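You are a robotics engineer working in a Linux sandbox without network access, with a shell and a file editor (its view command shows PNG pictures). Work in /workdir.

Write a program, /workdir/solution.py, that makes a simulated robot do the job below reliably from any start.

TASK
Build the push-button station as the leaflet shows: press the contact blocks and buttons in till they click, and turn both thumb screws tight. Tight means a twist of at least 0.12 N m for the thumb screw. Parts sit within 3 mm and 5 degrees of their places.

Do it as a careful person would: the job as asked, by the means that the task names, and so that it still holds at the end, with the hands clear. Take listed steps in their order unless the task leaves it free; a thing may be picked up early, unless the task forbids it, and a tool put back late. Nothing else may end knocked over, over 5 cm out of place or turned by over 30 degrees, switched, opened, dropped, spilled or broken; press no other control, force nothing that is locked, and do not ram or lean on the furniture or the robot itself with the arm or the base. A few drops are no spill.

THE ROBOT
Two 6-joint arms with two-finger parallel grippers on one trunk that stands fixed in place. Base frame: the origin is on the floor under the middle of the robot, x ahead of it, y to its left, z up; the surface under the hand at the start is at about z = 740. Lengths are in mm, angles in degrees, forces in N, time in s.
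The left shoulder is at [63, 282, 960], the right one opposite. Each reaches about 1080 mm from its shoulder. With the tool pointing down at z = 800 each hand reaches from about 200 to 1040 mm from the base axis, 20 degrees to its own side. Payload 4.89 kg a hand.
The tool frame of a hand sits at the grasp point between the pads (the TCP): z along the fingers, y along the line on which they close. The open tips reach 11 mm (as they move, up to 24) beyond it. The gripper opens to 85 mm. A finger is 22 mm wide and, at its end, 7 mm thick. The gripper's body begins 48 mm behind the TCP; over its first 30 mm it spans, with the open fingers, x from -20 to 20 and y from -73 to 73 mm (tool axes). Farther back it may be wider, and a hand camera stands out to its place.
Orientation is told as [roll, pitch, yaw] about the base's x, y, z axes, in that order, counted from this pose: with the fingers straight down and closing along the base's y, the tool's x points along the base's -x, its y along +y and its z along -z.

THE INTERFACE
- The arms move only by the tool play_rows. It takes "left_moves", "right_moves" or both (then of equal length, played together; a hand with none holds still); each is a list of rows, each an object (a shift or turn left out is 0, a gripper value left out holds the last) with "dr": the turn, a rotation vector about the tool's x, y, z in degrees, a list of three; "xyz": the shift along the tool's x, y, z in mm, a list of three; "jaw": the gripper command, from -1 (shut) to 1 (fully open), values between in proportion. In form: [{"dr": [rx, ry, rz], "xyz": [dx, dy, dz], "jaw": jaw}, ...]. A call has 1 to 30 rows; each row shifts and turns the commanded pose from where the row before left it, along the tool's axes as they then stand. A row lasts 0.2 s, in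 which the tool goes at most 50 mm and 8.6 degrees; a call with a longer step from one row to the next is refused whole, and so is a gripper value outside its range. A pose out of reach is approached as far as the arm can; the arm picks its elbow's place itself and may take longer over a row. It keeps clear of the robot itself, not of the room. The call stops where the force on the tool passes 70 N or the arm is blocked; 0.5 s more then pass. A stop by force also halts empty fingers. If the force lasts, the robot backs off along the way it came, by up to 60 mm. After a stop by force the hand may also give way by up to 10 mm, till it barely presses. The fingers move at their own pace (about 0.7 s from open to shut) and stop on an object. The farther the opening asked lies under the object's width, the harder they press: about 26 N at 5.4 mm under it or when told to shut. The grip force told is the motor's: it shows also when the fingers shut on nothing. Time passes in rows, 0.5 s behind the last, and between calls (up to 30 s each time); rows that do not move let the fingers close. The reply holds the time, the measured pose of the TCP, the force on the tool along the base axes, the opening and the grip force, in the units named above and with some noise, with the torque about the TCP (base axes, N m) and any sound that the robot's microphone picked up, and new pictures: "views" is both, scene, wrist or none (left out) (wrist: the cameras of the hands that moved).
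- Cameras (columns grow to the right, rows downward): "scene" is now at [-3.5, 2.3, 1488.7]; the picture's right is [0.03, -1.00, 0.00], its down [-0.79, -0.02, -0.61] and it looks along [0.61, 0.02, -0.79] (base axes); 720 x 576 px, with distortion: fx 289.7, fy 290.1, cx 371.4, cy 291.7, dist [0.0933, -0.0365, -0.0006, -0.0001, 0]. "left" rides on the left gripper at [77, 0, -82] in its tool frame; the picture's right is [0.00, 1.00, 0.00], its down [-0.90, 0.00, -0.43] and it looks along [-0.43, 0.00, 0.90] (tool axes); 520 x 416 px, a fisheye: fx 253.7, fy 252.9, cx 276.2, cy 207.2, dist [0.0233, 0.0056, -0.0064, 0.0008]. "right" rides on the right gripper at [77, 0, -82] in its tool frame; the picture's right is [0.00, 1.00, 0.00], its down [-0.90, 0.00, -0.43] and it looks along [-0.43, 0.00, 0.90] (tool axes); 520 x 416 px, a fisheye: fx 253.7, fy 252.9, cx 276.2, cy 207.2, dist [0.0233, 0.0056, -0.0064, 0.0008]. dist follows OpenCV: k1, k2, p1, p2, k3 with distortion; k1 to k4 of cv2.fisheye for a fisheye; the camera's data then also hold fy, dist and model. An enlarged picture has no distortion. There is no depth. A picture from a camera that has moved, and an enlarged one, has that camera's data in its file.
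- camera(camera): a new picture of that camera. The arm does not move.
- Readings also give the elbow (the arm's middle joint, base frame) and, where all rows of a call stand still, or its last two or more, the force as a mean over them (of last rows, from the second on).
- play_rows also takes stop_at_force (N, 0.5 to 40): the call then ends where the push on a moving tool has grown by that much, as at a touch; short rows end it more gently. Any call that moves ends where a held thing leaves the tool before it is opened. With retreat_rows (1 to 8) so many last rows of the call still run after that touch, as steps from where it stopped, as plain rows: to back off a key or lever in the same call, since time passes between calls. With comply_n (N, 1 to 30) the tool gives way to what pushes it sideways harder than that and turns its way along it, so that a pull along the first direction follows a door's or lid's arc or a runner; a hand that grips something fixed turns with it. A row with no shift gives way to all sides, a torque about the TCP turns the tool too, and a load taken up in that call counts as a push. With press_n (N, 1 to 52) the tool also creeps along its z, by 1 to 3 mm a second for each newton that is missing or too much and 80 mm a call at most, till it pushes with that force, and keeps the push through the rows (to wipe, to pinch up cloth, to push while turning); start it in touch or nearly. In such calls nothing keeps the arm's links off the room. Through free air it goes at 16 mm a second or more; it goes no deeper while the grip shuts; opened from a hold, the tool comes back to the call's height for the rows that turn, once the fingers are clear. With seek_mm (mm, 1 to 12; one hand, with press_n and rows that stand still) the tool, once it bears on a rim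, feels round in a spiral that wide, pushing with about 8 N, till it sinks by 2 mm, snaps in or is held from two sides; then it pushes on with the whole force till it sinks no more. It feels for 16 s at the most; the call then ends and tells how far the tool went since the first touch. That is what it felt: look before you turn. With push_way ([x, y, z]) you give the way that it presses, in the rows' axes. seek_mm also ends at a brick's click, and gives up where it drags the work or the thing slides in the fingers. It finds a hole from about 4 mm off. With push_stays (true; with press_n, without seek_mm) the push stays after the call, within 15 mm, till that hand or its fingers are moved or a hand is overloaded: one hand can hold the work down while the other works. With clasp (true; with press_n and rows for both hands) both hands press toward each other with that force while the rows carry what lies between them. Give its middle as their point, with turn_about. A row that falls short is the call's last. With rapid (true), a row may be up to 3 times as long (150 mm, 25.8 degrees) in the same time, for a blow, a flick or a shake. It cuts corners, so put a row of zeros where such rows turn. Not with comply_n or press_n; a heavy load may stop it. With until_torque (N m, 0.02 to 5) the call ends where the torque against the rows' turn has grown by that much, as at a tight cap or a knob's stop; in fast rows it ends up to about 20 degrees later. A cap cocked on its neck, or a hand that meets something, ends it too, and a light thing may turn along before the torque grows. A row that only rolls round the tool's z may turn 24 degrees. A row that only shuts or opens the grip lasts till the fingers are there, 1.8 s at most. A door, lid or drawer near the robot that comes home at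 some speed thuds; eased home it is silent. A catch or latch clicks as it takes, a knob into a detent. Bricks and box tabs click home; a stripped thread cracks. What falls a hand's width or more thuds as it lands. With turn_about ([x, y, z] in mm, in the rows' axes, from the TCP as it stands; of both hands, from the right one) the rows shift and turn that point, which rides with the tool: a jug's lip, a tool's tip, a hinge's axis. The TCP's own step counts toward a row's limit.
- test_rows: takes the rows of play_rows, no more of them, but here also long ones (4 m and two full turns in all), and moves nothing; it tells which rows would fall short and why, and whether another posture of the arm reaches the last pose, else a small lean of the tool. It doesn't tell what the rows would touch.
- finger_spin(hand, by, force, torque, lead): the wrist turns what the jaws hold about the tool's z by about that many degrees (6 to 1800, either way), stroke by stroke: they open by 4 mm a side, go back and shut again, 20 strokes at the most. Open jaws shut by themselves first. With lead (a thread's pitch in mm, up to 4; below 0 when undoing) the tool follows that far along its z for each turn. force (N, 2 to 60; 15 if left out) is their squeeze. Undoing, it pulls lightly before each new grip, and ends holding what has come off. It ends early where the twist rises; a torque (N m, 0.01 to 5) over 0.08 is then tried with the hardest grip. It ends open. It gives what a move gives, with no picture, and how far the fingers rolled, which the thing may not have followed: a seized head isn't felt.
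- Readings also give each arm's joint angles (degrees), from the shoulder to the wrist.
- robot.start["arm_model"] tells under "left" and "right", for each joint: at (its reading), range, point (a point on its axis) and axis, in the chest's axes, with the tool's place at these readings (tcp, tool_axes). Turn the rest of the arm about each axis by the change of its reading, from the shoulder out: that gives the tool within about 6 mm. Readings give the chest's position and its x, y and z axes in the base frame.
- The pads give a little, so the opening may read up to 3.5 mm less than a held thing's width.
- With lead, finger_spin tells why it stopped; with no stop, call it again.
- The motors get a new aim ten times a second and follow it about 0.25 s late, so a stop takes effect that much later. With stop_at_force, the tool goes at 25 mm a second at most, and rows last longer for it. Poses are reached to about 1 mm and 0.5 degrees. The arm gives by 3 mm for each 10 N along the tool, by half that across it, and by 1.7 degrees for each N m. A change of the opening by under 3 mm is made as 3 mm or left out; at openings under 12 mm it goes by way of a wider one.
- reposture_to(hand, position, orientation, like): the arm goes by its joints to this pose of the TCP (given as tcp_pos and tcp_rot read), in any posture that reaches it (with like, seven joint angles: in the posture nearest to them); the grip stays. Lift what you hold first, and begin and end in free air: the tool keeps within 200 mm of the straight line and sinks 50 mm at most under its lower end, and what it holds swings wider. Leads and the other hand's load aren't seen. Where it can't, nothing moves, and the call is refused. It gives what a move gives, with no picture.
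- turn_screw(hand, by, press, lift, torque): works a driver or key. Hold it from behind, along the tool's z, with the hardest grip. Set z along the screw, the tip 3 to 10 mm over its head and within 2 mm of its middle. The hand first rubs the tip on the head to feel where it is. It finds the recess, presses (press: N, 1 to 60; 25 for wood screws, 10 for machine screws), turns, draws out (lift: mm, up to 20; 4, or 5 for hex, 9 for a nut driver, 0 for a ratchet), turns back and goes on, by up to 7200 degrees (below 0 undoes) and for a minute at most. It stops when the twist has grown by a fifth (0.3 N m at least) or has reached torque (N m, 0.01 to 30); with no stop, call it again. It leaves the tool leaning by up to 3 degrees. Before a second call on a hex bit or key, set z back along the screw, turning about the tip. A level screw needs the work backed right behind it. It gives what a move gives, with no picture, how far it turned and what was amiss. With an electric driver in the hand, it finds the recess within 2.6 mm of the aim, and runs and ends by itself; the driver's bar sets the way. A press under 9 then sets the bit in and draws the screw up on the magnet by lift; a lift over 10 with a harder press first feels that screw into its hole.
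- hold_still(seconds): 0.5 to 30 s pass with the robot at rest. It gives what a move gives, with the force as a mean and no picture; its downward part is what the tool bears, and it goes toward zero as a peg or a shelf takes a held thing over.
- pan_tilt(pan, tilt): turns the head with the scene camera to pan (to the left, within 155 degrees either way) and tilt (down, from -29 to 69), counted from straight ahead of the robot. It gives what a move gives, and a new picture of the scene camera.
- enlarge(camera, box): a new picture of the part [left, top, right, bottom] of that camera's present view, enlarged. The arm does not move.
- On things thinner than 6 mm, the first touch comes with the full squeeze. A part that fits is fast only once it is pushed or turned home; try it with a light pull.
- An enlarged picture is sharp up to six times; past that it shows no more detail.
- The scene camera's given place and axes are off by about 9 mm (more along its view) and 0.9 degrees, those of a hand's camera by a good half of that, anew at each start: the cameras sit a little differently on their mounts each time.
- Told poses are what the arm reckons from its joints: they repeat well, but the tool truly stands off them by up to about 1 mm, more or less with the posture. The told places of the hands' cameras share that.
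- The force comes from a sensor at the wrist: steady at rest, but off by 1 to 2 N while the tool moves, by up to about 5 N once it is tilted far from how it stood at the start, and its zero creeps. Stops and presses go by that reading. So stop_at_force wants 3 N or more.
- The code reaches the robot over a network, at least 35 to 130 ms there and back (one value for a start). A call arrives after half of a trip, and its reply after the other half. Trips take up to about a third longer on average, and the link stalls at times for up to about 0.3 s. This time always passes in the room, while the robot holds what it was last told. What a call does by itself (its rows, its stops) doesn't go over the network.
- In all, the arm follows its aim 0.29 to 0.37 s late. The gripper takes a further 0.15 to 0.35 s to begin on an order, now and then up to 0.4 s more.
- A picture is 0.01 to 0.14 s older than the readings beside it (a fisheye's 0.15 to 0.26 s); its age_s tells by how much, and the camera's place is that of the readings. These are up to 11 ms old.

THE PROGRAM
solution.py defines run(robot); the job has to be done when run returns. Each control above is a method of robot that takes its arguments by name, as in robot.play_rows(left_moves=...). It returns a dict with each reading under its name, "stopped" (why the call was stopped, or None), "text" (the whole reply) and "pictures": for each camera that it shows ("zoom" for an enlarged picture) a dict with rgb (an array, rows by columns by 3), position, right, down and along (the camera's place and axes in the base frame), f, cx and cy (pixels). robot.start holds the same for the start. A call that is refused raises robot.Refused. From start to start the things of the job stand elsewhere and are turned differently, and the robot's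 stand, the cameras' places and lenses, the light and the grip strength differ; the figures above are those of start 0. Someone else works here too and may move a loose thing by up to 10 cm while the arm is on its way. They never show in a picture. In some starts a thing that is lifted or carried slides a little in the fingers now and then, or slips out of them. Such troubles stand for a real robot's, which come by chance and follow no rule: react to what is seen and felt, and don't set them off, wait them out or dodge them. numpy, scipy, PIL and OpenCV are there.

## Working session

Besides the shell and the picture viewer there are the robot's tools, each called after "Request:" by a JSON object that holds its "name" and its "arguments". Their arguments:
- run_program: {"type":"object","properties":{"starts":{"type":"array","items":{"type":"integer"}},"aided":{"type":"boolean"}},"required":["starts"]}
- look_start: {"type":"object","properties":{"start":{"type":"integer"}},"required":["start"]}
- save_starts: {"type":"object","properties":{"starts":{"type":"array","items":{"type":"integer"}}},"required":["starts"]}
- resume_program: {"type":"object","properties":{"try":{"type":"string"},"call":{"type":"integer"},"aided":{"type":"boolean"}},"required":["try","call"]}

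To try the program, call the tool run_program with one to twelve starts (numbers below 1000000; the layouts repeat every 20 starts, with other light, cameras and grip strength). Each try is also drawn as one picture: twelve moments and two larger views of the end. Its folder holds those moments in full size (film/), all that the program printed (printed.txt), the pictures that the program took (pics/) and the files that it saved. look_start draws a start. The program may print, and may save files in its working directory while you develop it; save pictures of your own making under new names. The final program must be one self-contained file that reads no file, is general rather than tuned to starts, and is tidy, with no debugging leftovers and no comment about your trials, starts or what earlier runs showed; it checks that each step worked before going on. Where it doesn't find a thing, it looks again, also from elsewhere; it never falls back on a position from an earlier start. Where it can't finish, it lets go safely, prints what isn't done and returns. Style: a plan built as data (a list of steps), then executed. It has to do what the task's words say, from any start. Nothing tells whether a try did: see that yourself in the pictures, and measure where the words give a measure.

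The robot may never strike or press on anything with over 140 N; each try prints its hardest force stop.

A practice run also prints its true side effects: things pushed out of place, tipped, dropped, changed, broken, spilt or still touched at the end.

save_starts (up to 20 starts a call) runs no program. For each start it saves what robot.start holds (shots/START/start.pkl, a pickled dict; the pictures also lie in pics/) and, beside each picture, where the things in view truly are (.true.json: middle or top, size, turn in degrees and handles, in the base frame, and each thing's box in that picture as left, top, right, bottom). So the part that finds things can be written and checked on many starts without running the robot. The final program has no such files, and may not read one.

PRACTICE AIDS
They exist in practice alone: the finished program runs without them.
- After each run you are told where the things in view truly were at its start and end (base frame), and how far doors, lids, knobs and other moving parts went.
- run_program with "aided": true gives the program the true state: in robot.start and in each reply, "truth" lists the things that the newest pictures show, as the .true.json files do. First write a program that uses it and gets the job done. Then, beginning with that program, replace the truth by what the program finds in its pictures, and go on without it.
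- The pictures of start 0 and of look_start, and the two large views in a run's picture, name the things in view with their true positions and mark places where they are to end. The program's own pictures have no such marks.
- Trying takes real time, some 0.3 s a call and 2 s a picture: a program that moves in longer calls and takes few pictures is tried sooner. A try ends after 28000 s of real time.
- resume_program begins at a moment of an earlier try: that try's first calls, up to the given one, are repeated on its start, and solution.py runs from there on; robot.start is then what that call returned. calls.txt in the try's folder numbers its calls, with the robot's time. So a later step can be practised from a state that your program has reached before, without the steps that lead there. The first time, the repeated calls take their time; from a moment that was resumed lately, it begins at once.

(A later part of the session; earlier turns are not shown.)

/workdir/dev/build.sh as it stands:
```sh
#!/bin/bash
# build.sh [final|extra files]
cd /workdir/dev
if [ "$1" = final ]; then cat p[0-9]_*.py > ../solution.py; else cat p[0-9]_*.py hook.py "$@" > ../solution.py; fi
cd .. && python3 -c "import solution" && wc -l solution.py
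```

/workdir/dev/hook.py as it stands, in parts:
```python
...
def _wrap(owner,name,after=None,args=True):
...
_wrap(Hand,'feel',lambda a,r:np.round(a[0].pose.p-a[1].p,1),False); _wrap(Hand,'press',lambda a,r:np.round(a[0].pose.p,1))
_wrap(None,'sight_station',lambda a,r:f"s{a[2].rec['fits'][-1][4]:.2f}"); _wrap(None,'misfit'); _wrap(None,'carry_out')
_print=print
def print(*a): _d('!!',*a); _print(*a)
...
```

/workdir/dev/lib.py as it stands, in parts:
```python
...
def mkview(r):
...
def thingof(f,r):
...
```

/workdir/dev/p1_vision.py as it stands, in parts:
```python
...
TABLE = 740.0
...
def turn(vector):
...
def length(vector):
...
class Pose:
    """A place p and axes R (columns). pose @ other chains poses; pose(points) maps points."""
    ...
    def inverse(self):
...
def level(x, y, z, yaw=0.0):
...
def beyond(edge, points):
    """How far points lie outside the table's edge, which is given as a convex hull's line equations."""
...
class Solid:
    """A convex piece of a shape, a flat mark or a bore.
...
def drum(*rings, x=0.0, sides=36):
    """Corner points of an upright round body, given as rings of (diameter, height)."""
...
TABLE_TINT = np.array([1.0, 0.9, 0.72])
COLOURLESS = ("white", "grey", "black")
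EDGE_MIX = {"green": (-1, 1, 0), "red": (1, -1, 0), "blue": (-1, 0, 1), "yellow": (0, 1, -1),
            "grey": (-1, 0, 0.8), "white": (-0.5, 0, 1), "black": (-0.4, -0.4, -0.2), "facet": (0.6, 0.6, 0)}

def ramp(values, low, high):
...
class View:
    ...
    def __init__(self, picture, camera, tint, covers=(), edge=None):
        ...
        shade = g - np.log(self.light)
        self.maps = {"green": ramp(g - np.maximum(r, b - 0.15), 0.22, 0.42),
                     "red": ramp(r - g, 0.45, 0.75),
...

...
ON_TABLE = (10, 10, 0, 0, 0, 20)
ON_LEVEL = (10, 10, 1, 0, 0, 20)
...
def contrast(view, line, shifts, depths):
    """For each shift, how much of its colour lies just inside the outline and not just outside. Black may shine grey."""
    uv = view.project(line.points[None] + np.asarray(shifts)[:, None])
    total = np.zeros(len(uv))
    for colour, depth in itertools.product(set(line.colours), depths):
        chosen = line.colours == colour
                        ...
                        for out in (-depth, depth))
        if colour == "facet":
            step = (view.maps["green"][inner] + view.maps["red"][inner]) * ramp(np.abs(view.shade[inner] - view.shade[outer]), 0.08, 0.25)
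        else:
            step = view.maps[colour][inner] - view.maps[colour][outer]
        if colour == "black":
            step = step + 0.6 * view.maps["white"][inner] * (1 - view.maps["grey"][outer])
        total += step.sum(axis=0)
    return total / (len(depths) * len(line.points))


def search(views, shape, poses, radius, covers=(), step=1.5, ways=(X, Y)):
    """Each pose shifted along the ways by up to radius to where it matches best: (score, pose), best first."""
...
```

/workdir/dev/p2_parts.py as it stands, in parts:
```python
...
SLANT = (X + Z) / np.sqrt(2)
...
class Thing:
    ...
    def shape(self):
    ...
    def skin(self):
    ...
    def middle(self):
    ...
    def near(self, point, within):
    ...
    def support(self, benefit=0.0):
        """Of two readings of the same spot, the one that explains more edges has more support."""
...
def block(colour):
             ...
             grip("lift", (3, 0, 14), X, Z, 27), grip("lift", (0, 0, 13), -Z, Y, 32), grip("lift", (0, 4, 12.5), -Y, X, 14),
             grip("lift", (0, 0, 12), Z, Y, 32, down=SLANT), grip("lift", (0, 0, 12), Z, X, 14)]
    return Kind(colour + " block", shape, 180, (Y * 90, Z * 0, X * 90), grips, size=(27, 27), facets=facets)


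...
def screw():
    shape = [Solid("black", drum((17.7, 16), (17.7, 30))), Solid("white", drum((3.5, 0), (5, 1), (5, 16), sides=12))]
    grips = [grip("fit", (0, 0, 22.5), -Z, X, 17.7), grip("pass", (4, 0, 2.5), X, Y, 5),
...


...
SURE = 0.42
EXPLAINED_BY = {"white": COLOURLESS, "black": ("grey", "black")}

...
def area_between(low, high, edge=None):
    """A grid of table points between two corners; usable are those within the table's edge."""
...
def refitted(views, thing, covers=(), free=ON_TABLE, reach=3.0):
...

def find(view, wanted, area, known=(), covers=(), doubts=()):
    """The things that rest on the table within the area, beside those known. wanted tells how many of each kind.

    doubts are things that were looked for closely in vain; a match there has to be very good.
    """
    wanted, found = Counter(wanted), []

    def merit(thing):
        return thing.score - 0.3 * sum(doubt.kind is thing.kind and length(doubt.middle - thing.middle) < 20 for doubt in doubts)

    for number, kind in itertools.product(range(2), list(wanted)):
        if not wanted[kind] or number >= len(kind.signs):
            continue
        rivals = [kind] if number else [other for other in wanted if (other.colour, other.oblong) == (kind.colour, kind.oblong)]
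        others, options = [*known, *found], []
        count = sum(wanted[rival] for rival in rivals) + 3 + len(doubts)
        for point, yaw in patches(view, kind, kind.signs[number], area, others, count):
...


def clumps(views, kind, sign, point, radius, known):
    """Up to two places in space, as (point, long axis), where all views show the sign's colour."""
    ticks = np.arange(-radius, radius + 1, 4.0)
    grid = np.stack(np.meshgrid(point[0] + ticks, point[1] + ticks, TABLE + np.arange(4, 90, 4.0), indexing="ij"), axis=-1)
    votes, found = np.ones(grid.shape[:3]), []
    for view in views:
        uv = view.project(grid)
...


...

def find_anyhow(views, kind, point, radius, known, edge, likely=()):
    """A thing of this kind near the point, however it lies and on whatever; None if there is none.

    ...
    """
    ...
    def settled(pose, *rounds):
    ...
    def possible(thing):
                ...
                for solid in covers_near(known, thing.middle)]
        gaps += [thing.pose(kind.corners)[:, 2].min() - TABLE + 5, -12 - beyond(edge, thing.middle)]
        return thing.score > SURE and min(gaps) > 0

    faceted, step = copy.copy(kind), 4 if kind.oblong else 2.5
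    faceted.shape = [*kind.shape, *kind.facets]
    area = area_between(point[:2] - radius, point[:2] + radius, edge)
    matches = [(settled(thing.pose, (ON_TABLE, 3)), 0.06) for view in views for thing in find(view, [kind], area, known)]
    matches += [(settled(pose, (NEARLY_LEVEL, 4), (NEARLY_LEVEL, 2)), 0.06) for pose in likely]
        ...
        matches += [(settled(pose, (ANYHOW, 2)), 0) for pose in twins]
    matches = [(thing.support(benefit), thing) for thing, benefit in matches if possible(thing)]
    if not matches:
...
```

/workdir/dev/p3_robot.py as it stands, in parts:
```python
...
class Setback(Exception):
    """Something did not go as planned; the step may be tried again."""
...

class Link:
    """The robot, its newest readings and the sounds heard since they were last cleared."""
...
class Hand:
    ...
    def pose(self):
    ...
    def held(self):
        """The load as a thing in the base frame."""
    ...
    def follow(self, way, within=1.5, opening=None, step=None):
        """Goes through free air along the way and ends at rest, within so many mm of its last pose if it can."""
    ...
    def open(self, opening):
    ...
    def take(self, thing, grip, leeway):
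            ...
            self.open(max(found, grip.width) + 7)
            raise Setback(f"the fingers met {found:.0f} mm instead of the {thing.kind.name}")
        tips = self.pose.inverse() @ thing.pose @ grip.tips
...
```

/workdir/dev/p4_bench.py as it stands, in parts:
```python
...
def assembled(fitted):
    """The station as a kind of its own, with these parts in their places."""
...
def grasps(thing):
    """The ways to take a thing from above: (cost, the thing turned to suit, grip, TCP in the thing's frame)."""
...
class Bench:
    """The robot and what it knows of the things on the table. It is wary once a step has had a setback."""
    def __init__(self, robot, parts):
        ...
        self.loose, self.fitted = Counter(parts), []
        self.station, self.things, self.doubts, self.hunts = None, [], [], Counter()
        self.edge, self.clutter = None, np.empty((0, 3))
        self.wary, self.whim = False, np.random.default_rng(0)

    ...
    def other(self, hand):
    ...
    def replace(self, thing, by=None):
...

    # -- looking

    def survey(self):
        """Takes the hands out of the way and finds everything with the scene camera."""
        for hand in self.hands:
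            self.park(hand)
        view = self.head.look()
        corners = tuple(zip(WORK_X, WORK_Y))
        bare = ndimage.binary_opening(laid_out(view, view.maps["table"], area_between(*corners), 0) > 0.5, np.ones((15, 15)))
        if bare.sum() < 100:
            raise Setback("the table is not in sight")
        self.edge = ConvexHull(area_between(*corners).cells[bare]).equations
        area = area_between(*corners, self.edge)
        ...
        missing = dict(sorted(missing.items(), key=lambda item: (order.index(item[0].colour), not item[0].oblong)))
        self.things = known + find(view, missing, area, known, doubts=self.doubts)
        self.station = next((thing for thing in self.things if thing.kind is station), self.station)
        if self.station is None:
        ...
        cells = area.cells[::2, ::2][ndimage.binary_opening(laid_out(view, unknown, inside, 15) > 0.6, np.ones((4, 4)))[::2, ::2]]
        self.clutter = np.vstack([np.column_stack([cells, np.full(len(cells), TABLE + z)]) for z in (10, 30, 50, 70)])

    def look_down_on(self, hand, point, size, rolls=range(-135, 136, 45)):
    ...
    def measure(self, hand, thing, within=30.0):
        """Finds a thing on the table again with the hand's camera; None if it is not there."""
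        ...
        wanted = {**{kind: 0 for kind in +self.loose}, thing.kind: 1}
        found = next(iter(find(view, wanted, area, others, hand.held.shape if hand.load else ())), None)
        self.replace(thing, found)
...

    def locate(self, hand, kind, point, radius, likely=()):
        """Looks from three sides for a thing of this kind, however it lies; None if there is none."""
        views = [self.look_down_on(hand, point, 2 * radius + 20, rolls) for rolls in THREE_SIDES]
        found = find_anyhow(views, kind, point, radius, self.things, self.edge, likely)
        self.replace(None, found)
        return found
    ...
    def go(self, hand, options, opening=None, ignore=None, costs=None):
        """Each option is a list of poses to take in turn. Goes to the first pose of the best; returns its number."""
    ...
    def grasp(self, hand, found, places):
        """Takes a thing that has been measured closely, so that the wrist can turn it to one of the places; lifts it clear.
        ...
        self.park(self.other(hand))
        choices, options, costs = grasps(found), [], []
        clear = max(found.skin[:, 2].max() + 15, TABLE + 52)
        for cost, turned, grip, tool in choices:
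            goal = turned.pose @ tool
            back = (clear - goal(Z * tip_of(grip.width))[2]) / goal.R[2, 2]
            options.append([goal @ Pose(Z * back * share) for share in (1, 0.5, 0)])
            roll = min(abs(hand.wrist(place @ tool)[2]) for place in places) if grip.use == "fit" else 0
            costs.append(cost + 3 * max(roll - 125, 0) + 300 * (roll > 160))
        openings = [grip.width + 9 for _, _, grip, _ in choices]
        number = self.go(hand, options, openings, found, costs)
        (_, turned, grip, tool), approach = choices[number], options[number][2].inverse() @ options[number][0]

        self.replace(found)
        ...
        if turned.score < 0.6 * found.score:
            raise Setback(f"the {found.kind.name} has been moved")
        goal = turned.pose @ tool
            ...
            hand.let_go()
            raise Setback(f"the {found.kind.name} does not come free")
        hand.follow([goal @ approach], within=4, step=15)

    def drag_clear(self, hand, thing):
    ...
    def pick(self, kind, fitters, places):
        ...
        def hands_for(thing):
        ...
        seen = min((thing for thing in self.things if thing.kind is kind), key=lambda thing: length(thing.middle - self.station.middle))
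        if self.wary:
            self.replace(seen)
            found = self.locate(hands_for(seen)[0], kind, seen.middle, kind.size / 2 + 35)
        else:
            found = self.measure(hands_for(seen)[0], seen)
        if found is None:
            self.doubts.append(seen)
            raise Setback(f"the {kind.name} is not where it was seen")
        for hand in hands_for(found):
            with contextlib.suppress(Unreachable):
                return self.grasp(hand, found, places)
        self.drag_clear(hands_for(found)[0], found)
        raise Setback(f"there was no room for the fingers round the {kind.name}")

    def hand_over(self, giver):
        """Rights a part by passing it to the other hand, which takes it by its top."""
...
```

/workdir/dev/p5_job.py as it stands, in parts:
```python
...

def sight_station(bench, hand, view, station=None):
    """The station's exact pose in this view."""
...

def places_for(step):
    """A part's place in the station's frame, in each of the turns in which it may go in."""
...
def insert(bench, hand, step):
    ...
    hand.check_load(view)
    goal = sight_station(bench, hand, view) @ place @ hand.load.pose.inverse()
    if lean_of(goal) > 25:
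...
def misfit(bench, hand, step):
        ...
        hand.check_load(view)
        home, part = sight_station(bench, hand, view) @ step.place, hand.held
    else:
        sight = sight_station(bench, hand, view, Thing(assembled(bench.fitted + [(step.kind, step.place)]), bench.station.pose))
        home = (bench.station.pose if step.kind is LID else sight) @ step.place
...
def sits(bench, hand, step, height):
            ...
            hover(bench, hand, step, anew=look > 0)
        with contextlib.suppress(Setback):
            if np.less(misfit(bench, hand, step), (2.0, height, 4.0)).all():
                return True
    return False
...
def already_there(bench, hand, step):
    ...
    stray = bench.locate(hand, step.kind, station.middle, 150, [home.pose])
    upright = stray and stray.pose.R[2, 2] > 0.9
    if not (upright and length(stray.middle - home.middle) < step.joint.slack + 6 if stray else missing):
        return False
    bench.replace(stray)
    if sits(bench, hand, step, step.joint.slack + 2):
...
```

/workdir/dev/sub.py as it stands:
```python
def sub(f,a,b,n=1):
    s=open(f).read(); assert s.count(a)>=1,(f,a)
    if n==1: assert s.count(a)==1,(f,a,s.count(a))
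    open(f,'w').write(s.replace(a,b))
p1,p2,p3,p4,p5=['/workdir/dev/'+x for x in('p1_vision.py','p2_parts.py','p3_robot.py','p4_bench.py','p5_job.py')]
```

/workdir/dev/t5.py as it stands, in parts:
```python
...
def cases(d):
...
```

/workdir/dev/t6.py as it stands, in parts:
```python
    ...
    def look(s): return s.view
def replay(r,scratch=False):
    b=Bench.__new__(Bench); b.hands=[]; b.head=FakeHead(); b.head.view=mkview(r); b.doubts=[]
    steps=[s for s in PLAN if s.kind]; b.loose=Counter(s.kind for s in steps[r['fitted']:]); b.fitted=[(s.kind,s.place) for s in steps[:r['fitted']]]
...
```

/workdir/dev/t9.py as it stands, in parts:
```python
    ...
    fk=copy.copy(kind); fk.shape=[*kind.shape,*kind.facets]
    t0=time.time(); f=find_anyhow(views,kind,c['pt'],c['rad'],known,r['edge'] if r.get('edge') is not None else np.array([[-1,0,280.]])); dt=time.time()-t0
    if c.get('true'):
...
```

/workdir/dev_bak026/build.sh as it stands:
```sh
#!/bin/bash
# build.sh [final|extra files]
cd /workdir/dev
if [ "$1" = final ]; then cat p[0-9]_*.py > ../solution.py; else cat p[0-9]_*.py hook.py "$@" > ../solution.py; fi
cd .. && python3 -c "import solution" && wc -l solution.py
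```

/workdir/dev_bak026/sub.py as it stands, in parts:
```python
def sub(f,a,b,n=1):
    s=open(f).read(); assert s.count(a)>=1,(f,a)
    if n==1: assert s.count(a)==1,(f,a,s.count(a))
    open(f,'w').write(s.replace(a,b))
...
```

```bash
cd /workdir; cat > /tmp/e1.py <<'EOF'
exec(open('/workdir/dev/sub.py').read())
# steel shank
sub(p1,'COLOURLESS = ("white", "grey", "black")','COLOURLESS = ("white", "grey", "black", "steel")')
sub(p1,'''EDGE_MIX = {"green": (-1, 1, 0), "red": (1, -1, 0), "blue": (-1, 0, 1), "yellow": (0, 1, -1),
            "grey": (-1, 0, 0.8), "white": (-0.5, 0, 1), "black": (-0.4, -0.4, -0.2), "facet": (0.6, 0.6, 0)}''',
'''EDGE_MIX = {"green": (-1, 1, 0), "red": (1, -1, 0), "blue": (-1, 0, 1), "yellow": (0, 1, -1), "grey": (-1, 0, 0.8),
            "white": (-0.5, 0, 1), "steel": (-0.5, 0, 1), "black": (-0.4, -0.4, -0.2), "facet": (0.6, 0.6, 0)}''')
sub(p1,'''    """For each shift, how much of its colour lies just inside the outline and not just outside. Black may shine grey."""''',
'''    """For each shift, how much of its colour lies just inside the outline and not just outside.

    Black may shine white, steel may mirror black, and a facet's edge shows as a step in the shading.
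    """''')
sub(p1,'''        if colour == "facet":
            step = (view.maps["green"][inner] + view.maps["red"][inner]) * ramp(np.abs(view.shade[inner] - view.shade[outer]), 0.08, 0.25)
        else:
            step = view.maps[colour][inner] - view.maps[colour][outer]
        if colour == "black":
            step = step + 0.6 * view.maps["white"][inner] * (1 - view.maps["grey"][outer])
''','''        if colour == "facet":
            step = (maps["green"][inner] + maps["red"][inner]) * ramp(np.abs(view.shade[inner] - view.shade[outer]), 0.08, 0.25)
        elif colour == "steel":
            step = np.maximum(maps["white"][inner] - maps["white"][outer], maps["grey"][inner] - maps["grey"][outer])
        else:
            step = maps[colour][inner] - maps[colour][outer]
        if colour == "black":
            step = step + 0.6 * maps["white"][inner] * (1 - maps["grey"][outer])
''')
sub(p1,"    total = np.zeros(len(uv))\n","    total, maps = np.zeros(len(uv)), view.maps\n")
sub(p2,'Solid("white", drum((3.5, 0)','Solid("steel", drum((3.5, 0)')
sub(p2,'EXPLAINED_BY = {"white": COLOURLESS, "black": ("grey", "black")}','EXPLAINED_BY = {"white": COLOURLESS, "black": ("grey", "black", "steel")}')
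# green
sub(p1,'ramp(g - np.maximum(r, b - 0.15), 0.22, 0.42)','ramp(g - np.maximum(r, b - 0.15) + 0.1 * ramp(shade, -1.1, -0.7), 0.22, 0.42)')
# merit
sub(p2,'''def find(view, wanted, area, known=(), covers=(), doubts=()):
    """The things that rest on the table within the area, beside those known. wanted tells how many of each kind.

    doubts are things that were looked for closely in vain; a match there has to be very good.
    """
    wanted, found = Counter(wanted), []

    def merit(thing):
        return thing.score - 0.3 * sum(doubt.kind is thing.kind and length(doubt.middle - thing.middle) < 20 for doubt in doubts)

''','''def find(view, wanted, area, known, merit, covers=()):
    """The things that rest on the table within the area, beside those known.

    wanted tells how many of each kind, merit how far a match is to be believed.
    """
    wanted, found = Counter(wanted), []
''')
sub(p2,"count = sum(wanted[rival] for rival in rivals) + 3 + len(doubts)","count = sum(wanted[rival] for rival in rivals) + 5")
sub(p2,"def find_anyhow(views, kind, point, radius, known, edge, likely=()):","def find_anyhow(views, kind, area, known, merit, likely=()):")
sub(p2,'''"""A thing of this kind near the point, however''','''"""A thing of this kind within the area, however''')
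sub(p2,'''        gaps += [thing.pose(kind.corners)[:, 2].min() - TABLE + 5, -12 - beyond(edge, thing.middle)]
        return thing.score > SURE and min(gaps) > 0
''','''        return merit(thing) > SURE and min([*gaps, thing.pose(kind.corners)[:, 2].min() - TABLE + 5]) > 0
''')
sub(p2,'''    area = area_between(point[:2] - radius, point[:2] + radius, edge)
    matches = [(settled(thing.pose, (ON_TABLE, 3)), 0.06) for view in views for thing in find(view, [kind], area, known)]''',
'''    matches = [(settled(thing.pose, (ON_TABLE, 3)), 0.06) for view in views for thing in find(view, [kind], area, known, merit)]''')
sub(p2,"clumps(views, kind, sign, point, radius, known):\n            poses","clumps(views, kind, sign, area, known):\n            poses")
sub(p2,"def clumps(views, kind, sign, point, radius, known):","def clumps(views, kind, sign, area, known):")
sub(p2,'''    ticks = np.arange(-radius, radius + 1, 4.0)
    grid = np.stack(np.meshgrid(point[0] + ticks, point[1] + ticks, TABLE + np.arange(4, 90, 4.0), indexing="ij"), axis=-1)
    votes, found = np.ones(grid.shape[:3]), []
''','''    ticks = [np.arange(low, high, 4.0) for low, high in zip((*area.cells[0, 0], TABLE + 4), (*area.cells[-1, -1], TABLE + 90))]
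    grid = np.stack(np.meshgrid(*ticks, indexing="ij"), axis=-1)
    point, votes, found = grid[:, :, 4].mean(axis=(0, 1)), np.ones(grid.shape[:3]), []
''')
sub(p2,"matches = [(thing.support(benefit), thing) for thing, benefit in matches if possible(thing)]",
       "matches = [(thing.support(benefit + merit(thing) - thing.score), thing) for thing, benefit in matches if possible(thing)]")
sub(p2,'''grip("lift", (0, 0, 12), Z, Y, 32, down=SLANT), grip("lift", (0, 0, 12), Z, X, 14)]''',
       '''grip("lift", (0, 4, 14), -Y, Z, 27), grip("lift", (0, 0, 12), Z, Y, 32, down=SLANT), grip("lift", (0, 0, 12), Z, X, 14)]''')
sub(p3,'''class Link:''','''class Mismatch(Setback):
    """A thing is not what or where it was taken to be."""


class Link:''')
sub(p3,'raise Setback(f"the fingers met {found:.0f} mm','raise Mismatch(f"the fingers met {found:.0f} mm')
sub(p4,'''        self.station, self.things, self.doubts, self.hunts = None, [], [], Counter()
        self.edge, self.clutter = None, np.empty((0, 3))
''','''        self.station, self.things, self.edge = None, [], None
        self.clutter = self.foreign = np.empty((0, 3))
        self.mismatches, self.failed_grasps, self.hunts = [], [], Counter()
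''')
sub(p4,'''    # -- looking

''','''    # -- looking

    def merit(self, thing):
        """How far a match is to be believed.

        Less if little of it shows, if it has proved wrong before, or if it lies on a foreign thing or at the table's edge.
        """
        wrong = sum(other.kind.name == thing.kind.name and length(other.middle - thing.middle) < 25 for other in self.mismatches)
        foreign = np.any(length_of(self.foreign[:, :2] - thing.middle[:2]) < 8)
        return thing.score * min(thing.seen / 45, 1) - 0.15 * wrong - 0.25 * foreign - (beyond(self.edge, thing.middle) > -12)

'''.replace("length_of(self.foreign[:, :2] - thing.middle[:2])","np.linalg.norm(self.foreign[:, :2] - thing.middle[:2], axis=1)"))
sub(p4,'''        self.things = known + find(view, missing, area, known, doubts=self.doubts)
''','''        found = find(view, missing, area, known, self.merit)
        self.things = known + found
''')
sub(p4,'''for z in (10, 30, 50, 70)])
''','''for z in range(10, 91, 20)])
        if len(found) == sum(missing.values()) and not (self.fitted or self.wary):
            self.foreign = self.clutter
''')
sub(p4,"found = next(iter(find(view, wanted, area, others, hand.held.shape if hand.load else ())), None)",
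       "found = next(iter(find(view, wanted, area, others, self.merit, hand.held.shape if hand.load else ())), None)")
sub(p4,'''        found = find_anyhow(views, kind, point, radius, self.things, self.edge, likely)
''','''        if self.station.near(point, 40):
            station = refitted(views, self.station, reach=4)
            self.replace(self.station, station if station.score > SURE else self.station)
        area = area_between(point[:2] - radius, point[:2] + radius, self.edge)
        found = find_anyhow(views, kind, area, self.things, self.merit, likely)
''')
sub(p4,'''                continue
        raise Setback(f"the {kind.name} is nowhere to be seen")''','''                continue
        self.mismatches = []
        raise Setback(f"the {kind.name} is nowhere to be seen")''')
sub(p4,'''raise Setback(f"the {found.kind.name} has been moved")''','''raise Mismatch(f"the {found.kind.name} has been moved")''')
sub(p4,'''        if self.wary:
            self.replace(seen)
            found = self.locate(hands_for(seen)[0], kind, seen.middle, kind.size / 2 + 35)
        else:
            found = self.measure(hands_for(seen)[0], seen)
        if found is None:
            self.doubts.append(seen)
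            raise Setback(f"the {kind.name} is not where it was seen")
        for hand in hands_for(found):
            with contextlib.suppress(Unreachable):
                return self.grasp(hand, found, places)
''','''        if self.wary:
            self.replace(seen)
            found = self.locate(hands_for(seen)[0], kind, seen.middle, kind.size / 2 + 35)
        else:
            found = self.measure(hands_for(seen)[0], seen)
        try:
            if found is None:
                raise Mismatch(f"the {kind.name} is not where it was seen")
            for hand in hands_for(found):
                with contextlib.suppress(Unreachable):
                    return self.grasp(hand, found, places)
        except Mismatch:
            self.mismatches.append(found or seen)
            raise
''')
sub(p4,'''        choices, options, costs = grasps(found), [], []
        clear = max(found.skin[:, 2].max() + 15, TABLE + 52)
        for cost, turned, grip, tool in choices:
''','''        choices, options, costs = list(itertools.product(grasps(found), (9, 5)[:1 + self.wary])), [], []
        clear = max(found.skin[:, 2].max() + 15, TABLE + 52)
        for (cost, turned, grip, tool), play in choices:
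''')
sub(p4,'''            costs.append(cost + 3 * max(roll - 125, 0) + 300 * (roll > 160))
        openings = [grip.width + 9 for _, _, grip, _ in choices]
        number = self.go(hand, options, openings, found, costs)
        (_, turned, grip, tool), approach = choices[number], options[number][2].inverse() @ options[number][0]
''','''            failures = sum(length(goal.p - other.p) < 8 and np.abs(goal.R.T @ other.R).trace() > 2.95 for other in self.failed_grasps)
            costs.append(cost + 3 * max(roll - 125, 0) + 300 * (roll > 160) + 50 * (9 - play) + 350 * failures)
        number = self.go(hand, options, [grip.width + play for (_, _, grip, _), play in choices], found, costs)
        (_, turned, grip, tool), approach = choices[number][0], options[number][2].inverse() @ options[number][0]
''')
sub(p4,'''        goal = turned.pose @ tool
        hand.follow([goal @ approach], within=0.8)
''','''        goal = turned.pose @ tool
        self.failed_grasps.append(goal)
        hand.follow([goal @ approach], within=0.8)
''')
sub(p4,'''            raise Setback(f"the {found.kind.name} does not come free")
''','''            raise Setback(f"the {found.kind.name} does not come free")
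        self.failed_grasps.pop()
''')
sub(p5,'''    upright = stray and stray.pose.R[2, 2] > 0.9
    if not (upright and length(stray.middle - home.middle) < step.joint.slack + 6 if stray else missing):
        return False
''','''    at_home = stray and stray.pose.R[2, 2] > 0.9 and length(stray.middle - home.middle) < step.joint.slack + 6
    if not (at_home if stray else missing):
        return False
''')
# benchmarks
t6='/workdir/dev/t6.py'
sub(t6,"b.doubts=[]","b.mismatches=[]; b.foreign=FOREIGN[0]; b.wary=True")
sub(t6,"def replay(","FOREIGN=[np.empty((0,3))]\ndef replay(")
t9='/workdir/dev/t9.py'
sub(t9,"t0=time.time(); f=find_anyhow(views,kind,c['pt'],c['rad'],known,r['edge'] if r.get('edge') is not None else np.array([[-1,0,280.]])); dt=time.time()-t0",
"""b=Bench.__new__(Bench); b.edge=r['edge'] if r.get('edge') is not None else np.array([[-1,0,280.]]); b.mismatches=[]; b.foreign=np.empty((0,3)); b.things=known; b.station=st0=next(t for t in known if t.kind.name=='station')
    it=iter(views); b.look_down_on=lambda *a:next(it)
    t0=time.time(); f=b.locate(None,kind,c['pt'],c['rad']); dt=time.time()-t0; known=[t for t in b.things if t is not f]
    tb=[u for u in r['truth'] if 'base' in u['name']]
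    print('   station',np.round(b.station.pose.p-st0.pose.p,1)[:2],round(b.station.pose.yaw-st0.pose.yaw,1),f's{b.station.score:.2f}',tb and (np.round(st0.pose(X*-8.5)[:2]-tb[0]['centre'][:2],1),np.round(b.station.pose(X*-8.5)[:2]-tb[0]['centre'][:2],1)),f and round(f.seen),end=' ')""")
EOF
python3 /tmp/e1.py; dev/build.sh; (python3 dev/t9.py block 0/2 > /tmp/b0.txt 2>&1 &  python3 dev/t9.py block 1/2 > /tmp/b1.txt 2>&1; wait); cat /tmp/b0.txt /tmp/b1.txt
```

```text
1790 solution.py
Still running in the background as job /tmp/bash_jobs.1000/25f7b4c96280 (pid 7670).
```

```bash
cd /workdir; cat /tmp/b0.txt /tmp/b1.txt | sed 's/array//g; s/   station//' | cut -c1-200
```

```text
 [ 1.2 -0.4] -0.1 s0.85 (([0. , 0.4]), ([1.2, 0. ])) 105 ok  022_start0 15 150 true s0.79 sup7.43 found s0.79 sup7.36 ang1 d0.3 43s
 [ 0.9 -0.2] -0.1 s0.83 (([0.2, 0.2]), ([1.1, 0. ])) 133 ok  025_start0 23 150 true s0.83 sup9.09 found s0.84 sup9.18 ang4 d0.5 46s
 [ 1.  -0.8] -0.1 s0.88 (([0.2, 0.2]), ([ 1.2, -0.6])) 107 ok  025_start0 40 150 true s0.78 sup7.33 found s0.72 sup6.36 ang1 d4.1 48s
 [-1.2  2.7] -0.0 s0.87 (([ 1.5, -2.4]), ([0.3, 0.3])) 104 ok  025_start0 59 150 true s0.73 sup6.48 found s0.73 sup6.50 ang0 d0.1 30s
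 [-1.2  2.7] -0.1 s0.85 (([ 1.5, -2.4]), ([0.3, 0.3])) 141 ok  025_start0 68 150 true s0.83 sup8.85 found s0.83 sup8.79 ang1 d0.3 46s
 [-1.3  2.8] -0.1 s0.87 (([ 1.5, -2.4]), ([0.2, 0.4])) 136 ok  025_start0 77 150 true s0.82 sup8.73 found s0.83 sup8.92 ang3 d0.4 47s
 [0. 0.] 0.0 s0.00 (([ 8.5, -3.4]), ([ 8.5, -3.4])) 115 ok  025_start0 86 150 true s0.81 sup7.60 found s0.81 sup7.73 ang2 d0.1 47s
 [0. 0.] 0.0 s0.00 (([ 9.5, -3.4]), ([ 9.5, -3.4])) 120 ok  025_start0 95 150 true s0.81 sup7.83 found s0.81 sup7.75 ang1 d0.1 39s
 [-0.1  0.8] -0.2 s0.86 (([ 0.3, -0.3]), ([0.3, 0.5])) 130 ok  025_start5 15 150 true s0.71 sup6.98 found s0.74 sup7.30 ang6 d0.4 38s
 [0.3 0.8] -0.2 s0.89 (([ 0.3, -0.3]), ([0.6, 0.5])) 148 ok  025_start5 37 150 true s0.74 sup7.35 found s0.75 sup7.51 ang1 d1.2 34s
 [-4.1  1. ] -1.4 s0.88 (([ 4.3, -0.3]), ([0.4, 0.8])) 109 BAD 025_start5 53 150 true s0.62 sup5.09 found s0.57 sup3.81 ang150 d7.3 32s
 [0. 0.] 0.0 s0.00 (([ 5.3, -0.3]), ([ 5.3, -0.3])) 147 ok  025_start5 77 150 true s0.60 sup4.66 found s0.65 sup5.79 ang6 d0.8 31s
 [0. 0.] 0.0 s0.00 (([ 5.3, -0.3]), ([ 5.3, -0.3])) 126 box 025_start5 102 150 true s0.67 sup5.90 found s0.66 sup6.10 ang177 d1.1 38s
 [-0. -0.] -0.0 s0.85 (([-1. , -0.3]), ([-1.1, -0.4])) 133 ok  025_start7 15 150 true s0.84 sup8.94 found s0.82 sup8.88 ang3 d0.2 36s
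 [ 0.3 -0.2] 0.8 s0.82 (([-0.5, -0.1]), ([-0.3, -0.3])) 137 ok  025_start7 43 150 true s0.70 sup6.22 found s0.70 sup6.21 ang0 d0.2 24s
 [ 0.3 -0.3] 0.8 s0.84 (([-0.5, -0.1]), ([-0.3, -0.4])) 131 BAD 025_start7 51 150 true s0.68 sup6.36 found s0.76 sup7.55 ang139 d1.0 42s
 [-0.2 -0.1] -0.1 s0.81 (([-0.8, -0.9]), ([-1., -1.])) 136 ok  025_start7 119 150 true s0.73 sup7.01 found s0.73 sup7.05 ang1 d0.2 43s
 [-0.4 -0.3] -0.0 s0.81 (([-0.7, -0.7]), ([-1.1, -0.9])) 136 ok  025_start7 191 150 true s0.72 sup6.76 found s0.72 sup6.79 ang1 d0.2 33s
 [0.2 0.2] 0.0 s0.95 (([0. , 0.4]), ([0.2, 0.6])) 104 ok  022_start0 18 48 true s0.82 sup7.93 found s0.82 sup7.90 ang0 d0.8 50s
 [-0.2  0.5] -0.0 s0.86 (([0.2, 0.2]), ([0. , 0.8])) 136 ok  025_start0 26 48 true s0.87 sup9.78 found s0.86 sup9.77 ang0 d0.4 28s
 [ 1.6 -0.7] -0.1 s0.93 (([0.2, 0.2]), ([ 1.8, -0.4])) 98 ok  025_start0 43 48 true s0.76 sup7.01 found s0.75 sup6.72 ang7 d1.9 28s
 [-1.5  2.8] -0.1 s0.89 (([ 1.5, -2.4]), ([0. , 0.4])) 99 box 025_start0 62 48 true s0.77 sup7.16 found s0.77 sup7.16 ang179 d0.5 32s
 [-1.4  2.6] -0.0 s0.86 (([ 1.5, -2.4]), ([0.1, 0.2])) 138 ok  025_start0 71 48 true s0.87 sup9.41 found s0.86 sup9.29 ang1 d0.7 55s
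 [-1.4  2.8] -0.1 s0.86 (([ 1.5, -2.4]), ([0.1, 0.4])) 128 BAD 025_start0 80 48 true s0.84 sup9.10 found s0.87 sup9.36 ang16 d1.1 52s
 [0. 0.] 0.0 s0.00 (([ 8.5, -3.4]), ([ 8.5, -3.4])) 125 ok  025_start0 89 48 true s0.87 sup8.64 found s0.89 sup9.04 ang7 d0.6 48s
 [0. 0.] 0.0 s0.00 (([ 9.5, -3.4]), ([ 9.5, -3.4])) 128 ok  025_start0 98 48 true s0.87 sup8.64 found s0.88 sup9.11 ang6 d0.3 49s
 [0.3 1.1] -0.2 s0.81 (([ 0.3, -0.3]), ([0.7, 0.8])) 132 ok  025_start5 18 48 true s0.76 sup7.53 found s0.78 sup7.74 ang5 d1.0 46s
 [-0.3  0.9] -0.3 s0.79 (([ 0.3, -0.3]), ([0.1, 0.7])) 134 BAD 025_start5 40 48 true s0.71 sup6.61 found s0.76 sup7.19 ang25 d1.9 43s
 [-4.5  1.1] -1.4 s0.83 (([ 4.3, -0.3]), ([-0. ,  0.8])) 138 ok  025_start5 56 48 true s0.72 sup6.70 found s0.72 sup6.79 ang8 d0.7 35s
 [-5.3  1.3] -1.0 s0.77 (([ 5.3, -0.3]), ([0.2, 1.1])) 142 BAD 025_start5 80 48 true s0.68 sup6.09 found s0.74 sup6.84 ang13 d1.6 51s
 [-6.1  1.1] -1.0 s0.81 (([ 5.3, -0.3]), ([-0.6,  0.8])) 131 BAD 025_start5 105 48 true s0.70 sup6.05 found s0.73 sup6.86 ang21 d1.7 42s
 [0.1 0.1] 0.1 s0.83 (([-1. , -0.3]), ([-0.9, -0.2])) 139 ok  025_start7 18 48 true s0.89 sup9.99 found s0.89 sup10.08 ang1 d0.2 48s
 [ 0.2 -0.3] 1.1 s0.87 (([-0.5, -0.1]), ([-0.4, -0.4])) 136 ok  025_start7 46 48 true s0.72 sup6.19 found s0.71 sup6.05 ang1 d0.3 30s
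 [ 0.4 -0.3] 0.9 s0.86 (([-0.5, -0.1]), ([-0.2, -0.4])) 139 BAD 025_start7 54 48 true s0.65 sup5.57 found s0.81 sup8.29 ang42 d0.5 56s
 [ 0.1 -0.2] -0.0 s0.79 (([-0.9, -0.6]), ([-0.9, -0.8])) 138 box 025_start7 125 48 true s0.68 sup5.98 found s0.68 sup5.92 ang177 d1.1 55s
 [-0.2 -0.1] 0.0 s0.80 (([-0.8, -0.5]), ([-1.1, -0.6])) 134 ok  025_start7 197 48 true s0.69 sup6.21 found s0.69 sup6.22 ang4 d0.3 38s
```

```bash
cd /workdir; cat > /tmp/e2.py <<'EOF'
exec(open('/workdir/dev/sub.py').read())
s=open(p5).read(); a=s.index('def sight_station'); b=s.index('def places_for'); open(p5,'w').write(s[:a]+s[b:])
sub(p5,"goal = sight_station(bench, hand, view) @ place","goal = bench.sight_station([view], hand.held.shape) @ place")
sub(p5,"home, part = sight_station(bench, hand, view) @ step.place, hand.held","home, part = bench.sight_station([view], hand.held.shape) @ step.place, hand.held")
sub(p5,"sight = sight_station(bench, hand, view, Thing(assembled(bench.fitted + [(step.kind, step.place)]), bench.station.pose))",
       "sight = bench.sight_station([view], added=[(step.kind, step.place)])")
sub(p4,'''    def locate(self''','''    def sight_station(self, views, covers=(), added=()):
        """The station's exact pose in these views; added are parts that it has beside those fitted."""
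        kind = assembled([*self.fitted, *added]) if added else self.station.kind
        poses = [self.station.pose @ Pose(R=turn(Z * yaw)) for yaw in (-2, 0, 2)]
        _, start = search(views, kind.shape, poses, 12, covers)[0]
        found = refitted(views, Thing(kind, start), covers, ON_LEVEL, 2.0)
        if found.score < 0.3:
            raise Setback("the station is not where it was seen")
        self.replace(self.station, Thing(self.station.kind, level(*found.pose.p[:2], TABLE, found.pose.yaw)))
        return found.pose

    def locate(self''')
sub(p4,'''            station = refitted(views, self.station, reach=4)
            self.replace(self.station, station if station.score > SURE else self.station)
''','''            with contextlib.suppress(Setback):
                self.sight_station(views)
''')
sub(p4,"if self.station.near(point, 40):","if self.station.near(point, 30):")
sub('/workdir/dev/hook.py',"""_wrap(None,'sight_station',lambda a,r:f"s{a[2].rec['fits'][-1][4]:.2f}")""","""_wrap(Bench,'sight_station',lambda a,r:f"s{a[1][0].rec['fits'][-1][4]:.2f}",False)""")
EOF
python3 /tmp/e2.py; dev/build.sh; grep -n "sight_station" dev/*.py | cut -c1-150; cat > /tmp/t.py <<'EOF'
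import sys; exec(open('/workdir/dev/t5.py').read().split("if __name__")[0])
C=[c for c in pickle.load(open('/workdir/pics/cases.pkl','rb'))]
for c in C[::2]:
    views=[mkview(r) for r in c['rs']]; r=c['rs'][-1]; known=[thingof(f,r) for f in r['things']]
    b=Bench.__new__(Bench); b.things=known; b.station=st0=next(t for t in known if t.kind.name=='station')
    tb=[u for u in r['truth'] if 'base' in u['name']]
    try: b.sight_station(views)
    except Setback as e: print('FAIL',end=' ')
    if tb: print(c['d'],c['n'],c['kind'],int(c['rad']),np.round(st0.pose(X*-8.5)[:2]-tb[0]['centre'][:2],1),np.round(b.station.pose(X*-8.5)[:2]-tb[0]['centre'][:2],1),flush=True)
EOF
(python3 /tmp/t.py > /tmp/b0.txt 2>&1 & F=1 python3 dev/t6.py '022*' '026*' > /tmp/b1.txt 2>&1; wait); cat /tmp/b0.txt /tmp/b1.txt
```

```text
1789 solution.py
dev/hook.py:79:_wrap(Bench,'sight_station',lambda a,r:f"s{a[1][0].rec['fits'][-1][4]:.2f}",False); _wrap(None,'misfit'); _wrap(None,'carry_out')
dev/p4_bench.py:149:    def sight_station(self, views, covers=(), added=()):
dev/p4_bench.py:165:                self.sight_station(views)
dev/p5_job.py:64:    goal = bench.sight_station([view], hand.held.shape) @ place @ hand.load.pose.inverse()
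dev/p5_job.py:89:        home, part = bench.sight_station([view], hand.held.shape) @ step.place, hand.held
dev/p5_job.py:91:        sight = bench.sight_station([view], added=[(step.kind, step.place)])
022_start0 15 green block 150 [0.  0.4] [1.2 0. ]
022_start19 48 thumb screw 150 [0.  1.5] [-0.3  0.8]
023_start10 96 mushroom button 150 [-0.9  0.1] [-0.1 -0.8]
023_start2 160 blue button 150 [-0.8  0.3] [-0.9 -0.2]
023_start6 104 blue button 47 [-0.1  1.1] [-0.4  0.6]
023_start7 169 mushroom button 55 [ 1. -1.] [-0.2 -0.6]
024_start1 39 lid 150 [ 0.2 -0.1] [ 0.2 -0.2]
FAIL 024_start10 49 lid 150 [0.3 1.1] [0.3 1.1]
FAIL 024_start3 30 lid 150 [-0.7 -0.5] [-0.7 -0.5]
024_start8 47 lid 150 [-0.2 -0.4] [-0.1 -0.5]
025_start0 26 green block 48 [0.2 0.2] [ 0.1 -0.1]
025_start0 43 green block 48 [0.2 0.2] [ 1.8 -0.5]
025_start0 62 green block 48 [ 1.5 -2.4] [-0.   0.5]
025_start0 71 green block 48 [ 1.5 -2.4] [0.  0.4]
025_start0 80 green block 48 [ 1.5 -2.4] [0.1 0.4]
025_start0 89 green block 48 [ 8.5 -3.4] [-0.5  0.1]
025_start0 98 green block 48 [ 9.5 -3.4] [ 0.5 -0. ]
025_start0 116 green block 48 [ 9.5 -3.4] [-0.5 -0.3]
025_start0 143 green block 48 [ 0.6 -0.2] [-0.   0.1]
025_start0 152 green block 48 [ 0.6 -0.2] [ 0.4 -0.2]
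FAIL 025_start11 41 blue button 150 [ 0.7 -0.7] [ 0.7 -0.7]
FAIL 025_start13 76 thumb screw 43 [0.4 0.2] [0.4 0.2]
FAIL 025_start13 232 thumb screw 43 [-1.   0.3] [-1.   0.3]
FAIL 025_start14 19 green button 150 [-0.  -0.6] [-0.  -0.6]
FAIL 025_start14 40 blue button 150 [-0.2 -1.4] [-0.2 -1.4]
FAIL 025_start14 88 mushroom button 150 [-1.1 -0.2] [-1.1 -0.2]
025_start3 14 lid 150 [-0.8 -0.5] [-0.3 -0.6]
FAIL 025_start4 27 green button 150 [-0.5  0.8] [-0.5  0.8]
FAIL 025_start4 54 blue button 150 [-0.2  0.6] [-0.2  0.6]
025_start5 18 green block 48 [ 0.3 -0.3] [0.7 0.8]
025_start5 40 green block 48 [ 0.3 -0.3] [0.1 0.6]
025_start5 56 green block 48 [ 4.3 -0.3] [-0.8  1. ]
025_start5 80 green block 48 [ 5.3 -0.3] [0.2 1.1]
025_start5 105 green block 48 [ 5.3 -0.3] [-0.4  0.8]
025_start7 18 green block 48 [-1.  -0.3] [-0.9 -0.2]
025_start7 46 green block 48 [-0.5 -0.1] [-0.5 -0.4]
025_start7 54 green block 48 [-0.5 -0.1] [-0.2 -0.4]
025_start7 125 red block 48 [-0.9 -0.6] [-0.8 -0.8]
025_start7 197 red block 48 [-0.8 -0.5] [-1.1 -0.6]
022_start0 0 0 [] {'leaflet': 0.85, 'screw stand': 0.78, 'white button': 0.81} clutter 520 17s
022_start12 0 0 ['FALSE lid [678.  16. 753.] s0.72', 'FALSE mushroom button [ 516. -231.  776.] s0.94'] {'leaflet': 0.84, 'screw stand': 0.86, 'white button': 0.83} clutter 3130 20s
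022_start13 0 0 [] {'leaflet': 0.73, 'screw stand': 0.73, 'white button': 0.78} clutter 3345 12s
022_start14 0 0 [] {'leaflet': 0.31, 'screw stand': 0.81, 'white button': 0.8} clutter 3665 9s
022_start18 0 0 [] {'leaflet': 0.92, 'screw stand': 0.83, 'white button': 0.83} clutter 300 8s
022_start19 0 0 [] {'leaflet': 0.64, 'screw stand': 0.91, 'white button': 0.79} clutter 1845 8s
022_start4 0 0 [] {'leaflet': 0.7, 'screw stand': 0.83, 'white button': 0.72} clutter 3775 9s
022_start5 0 0 [] {'leaflet': 0.73, 'screw stand': 0.79, 'white button': 0.8} clutter 500 8s
022_start6 0 0 [] {'leaflet': 0.95, 'screw stand': 0.83, 'white button': 0.83} clutter 495 8s
022_start7 0 0 [] {'leaflet': 0.86, 'screw stand': 0.88, 'white button': 0.84} clutter 2480 9s
026_start0 0 0 [] {'leaflet': 0.84, 'screw stand': 0.76, 'white button': 0.81} clutter 505 8s
026_start12 0 0 ['FALSE lid [678.  16. 753.] s0.71', 'FALSE mushroom button [ 516. -231.  776.] s0.94'] {'leaflet': 0.87, 'screw stand': 0.86, 'white button': 0.83} clutter 3130 9s
026_start13 0 0 [] {'leaflet': 0.74, 'screw stand': 0.73, 'white button': 0.79} clutter 3345 9s
026_start15 0 0 [] {'leaflet': 0.76, 'screw stand': 0.89, 'white button': 0.77} clutter 80 8s
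026_start16 0 0 [] {'leaflet': 0.47, 'screw stand': 0.79, 'white button': 0.81} clutter 2305 8s
026_start18 0 0 [] {'leaflet': 0.94, 'screw stand': 0.83, 'white button': 0.84} clutter 290 8s
026_start19 0 0 [] {'leaflet': 0.65, 'screw stand': 0.89, 'white button': 0.8} clutter 2330 8s
026_start2 0 0 [] {'leaflet': 0.97, 'screw stand': 0.86, 'white button': 0.82} clutter 1890 8s
026_start5 0 0 [] {'leaflet': 0.73, 'screw stand': 0.79, 'white button': 0.82} clutter 510 8s
026_start7 0 0 [] {'leaflet': 0.87, 'screw stand': 0.88, 'white button': 0.83} clutter 2460 8s
026_start8 0 0 [] {'leaflet': 0.77, 'screw stand': 0.86, 'white button': 0.77} clutter 320 8s
026_start9 0 0 [] {'leaflet': 0.87, 'screw stand': 0.87, 'white button': 0.8} clutter 4080 9s
```

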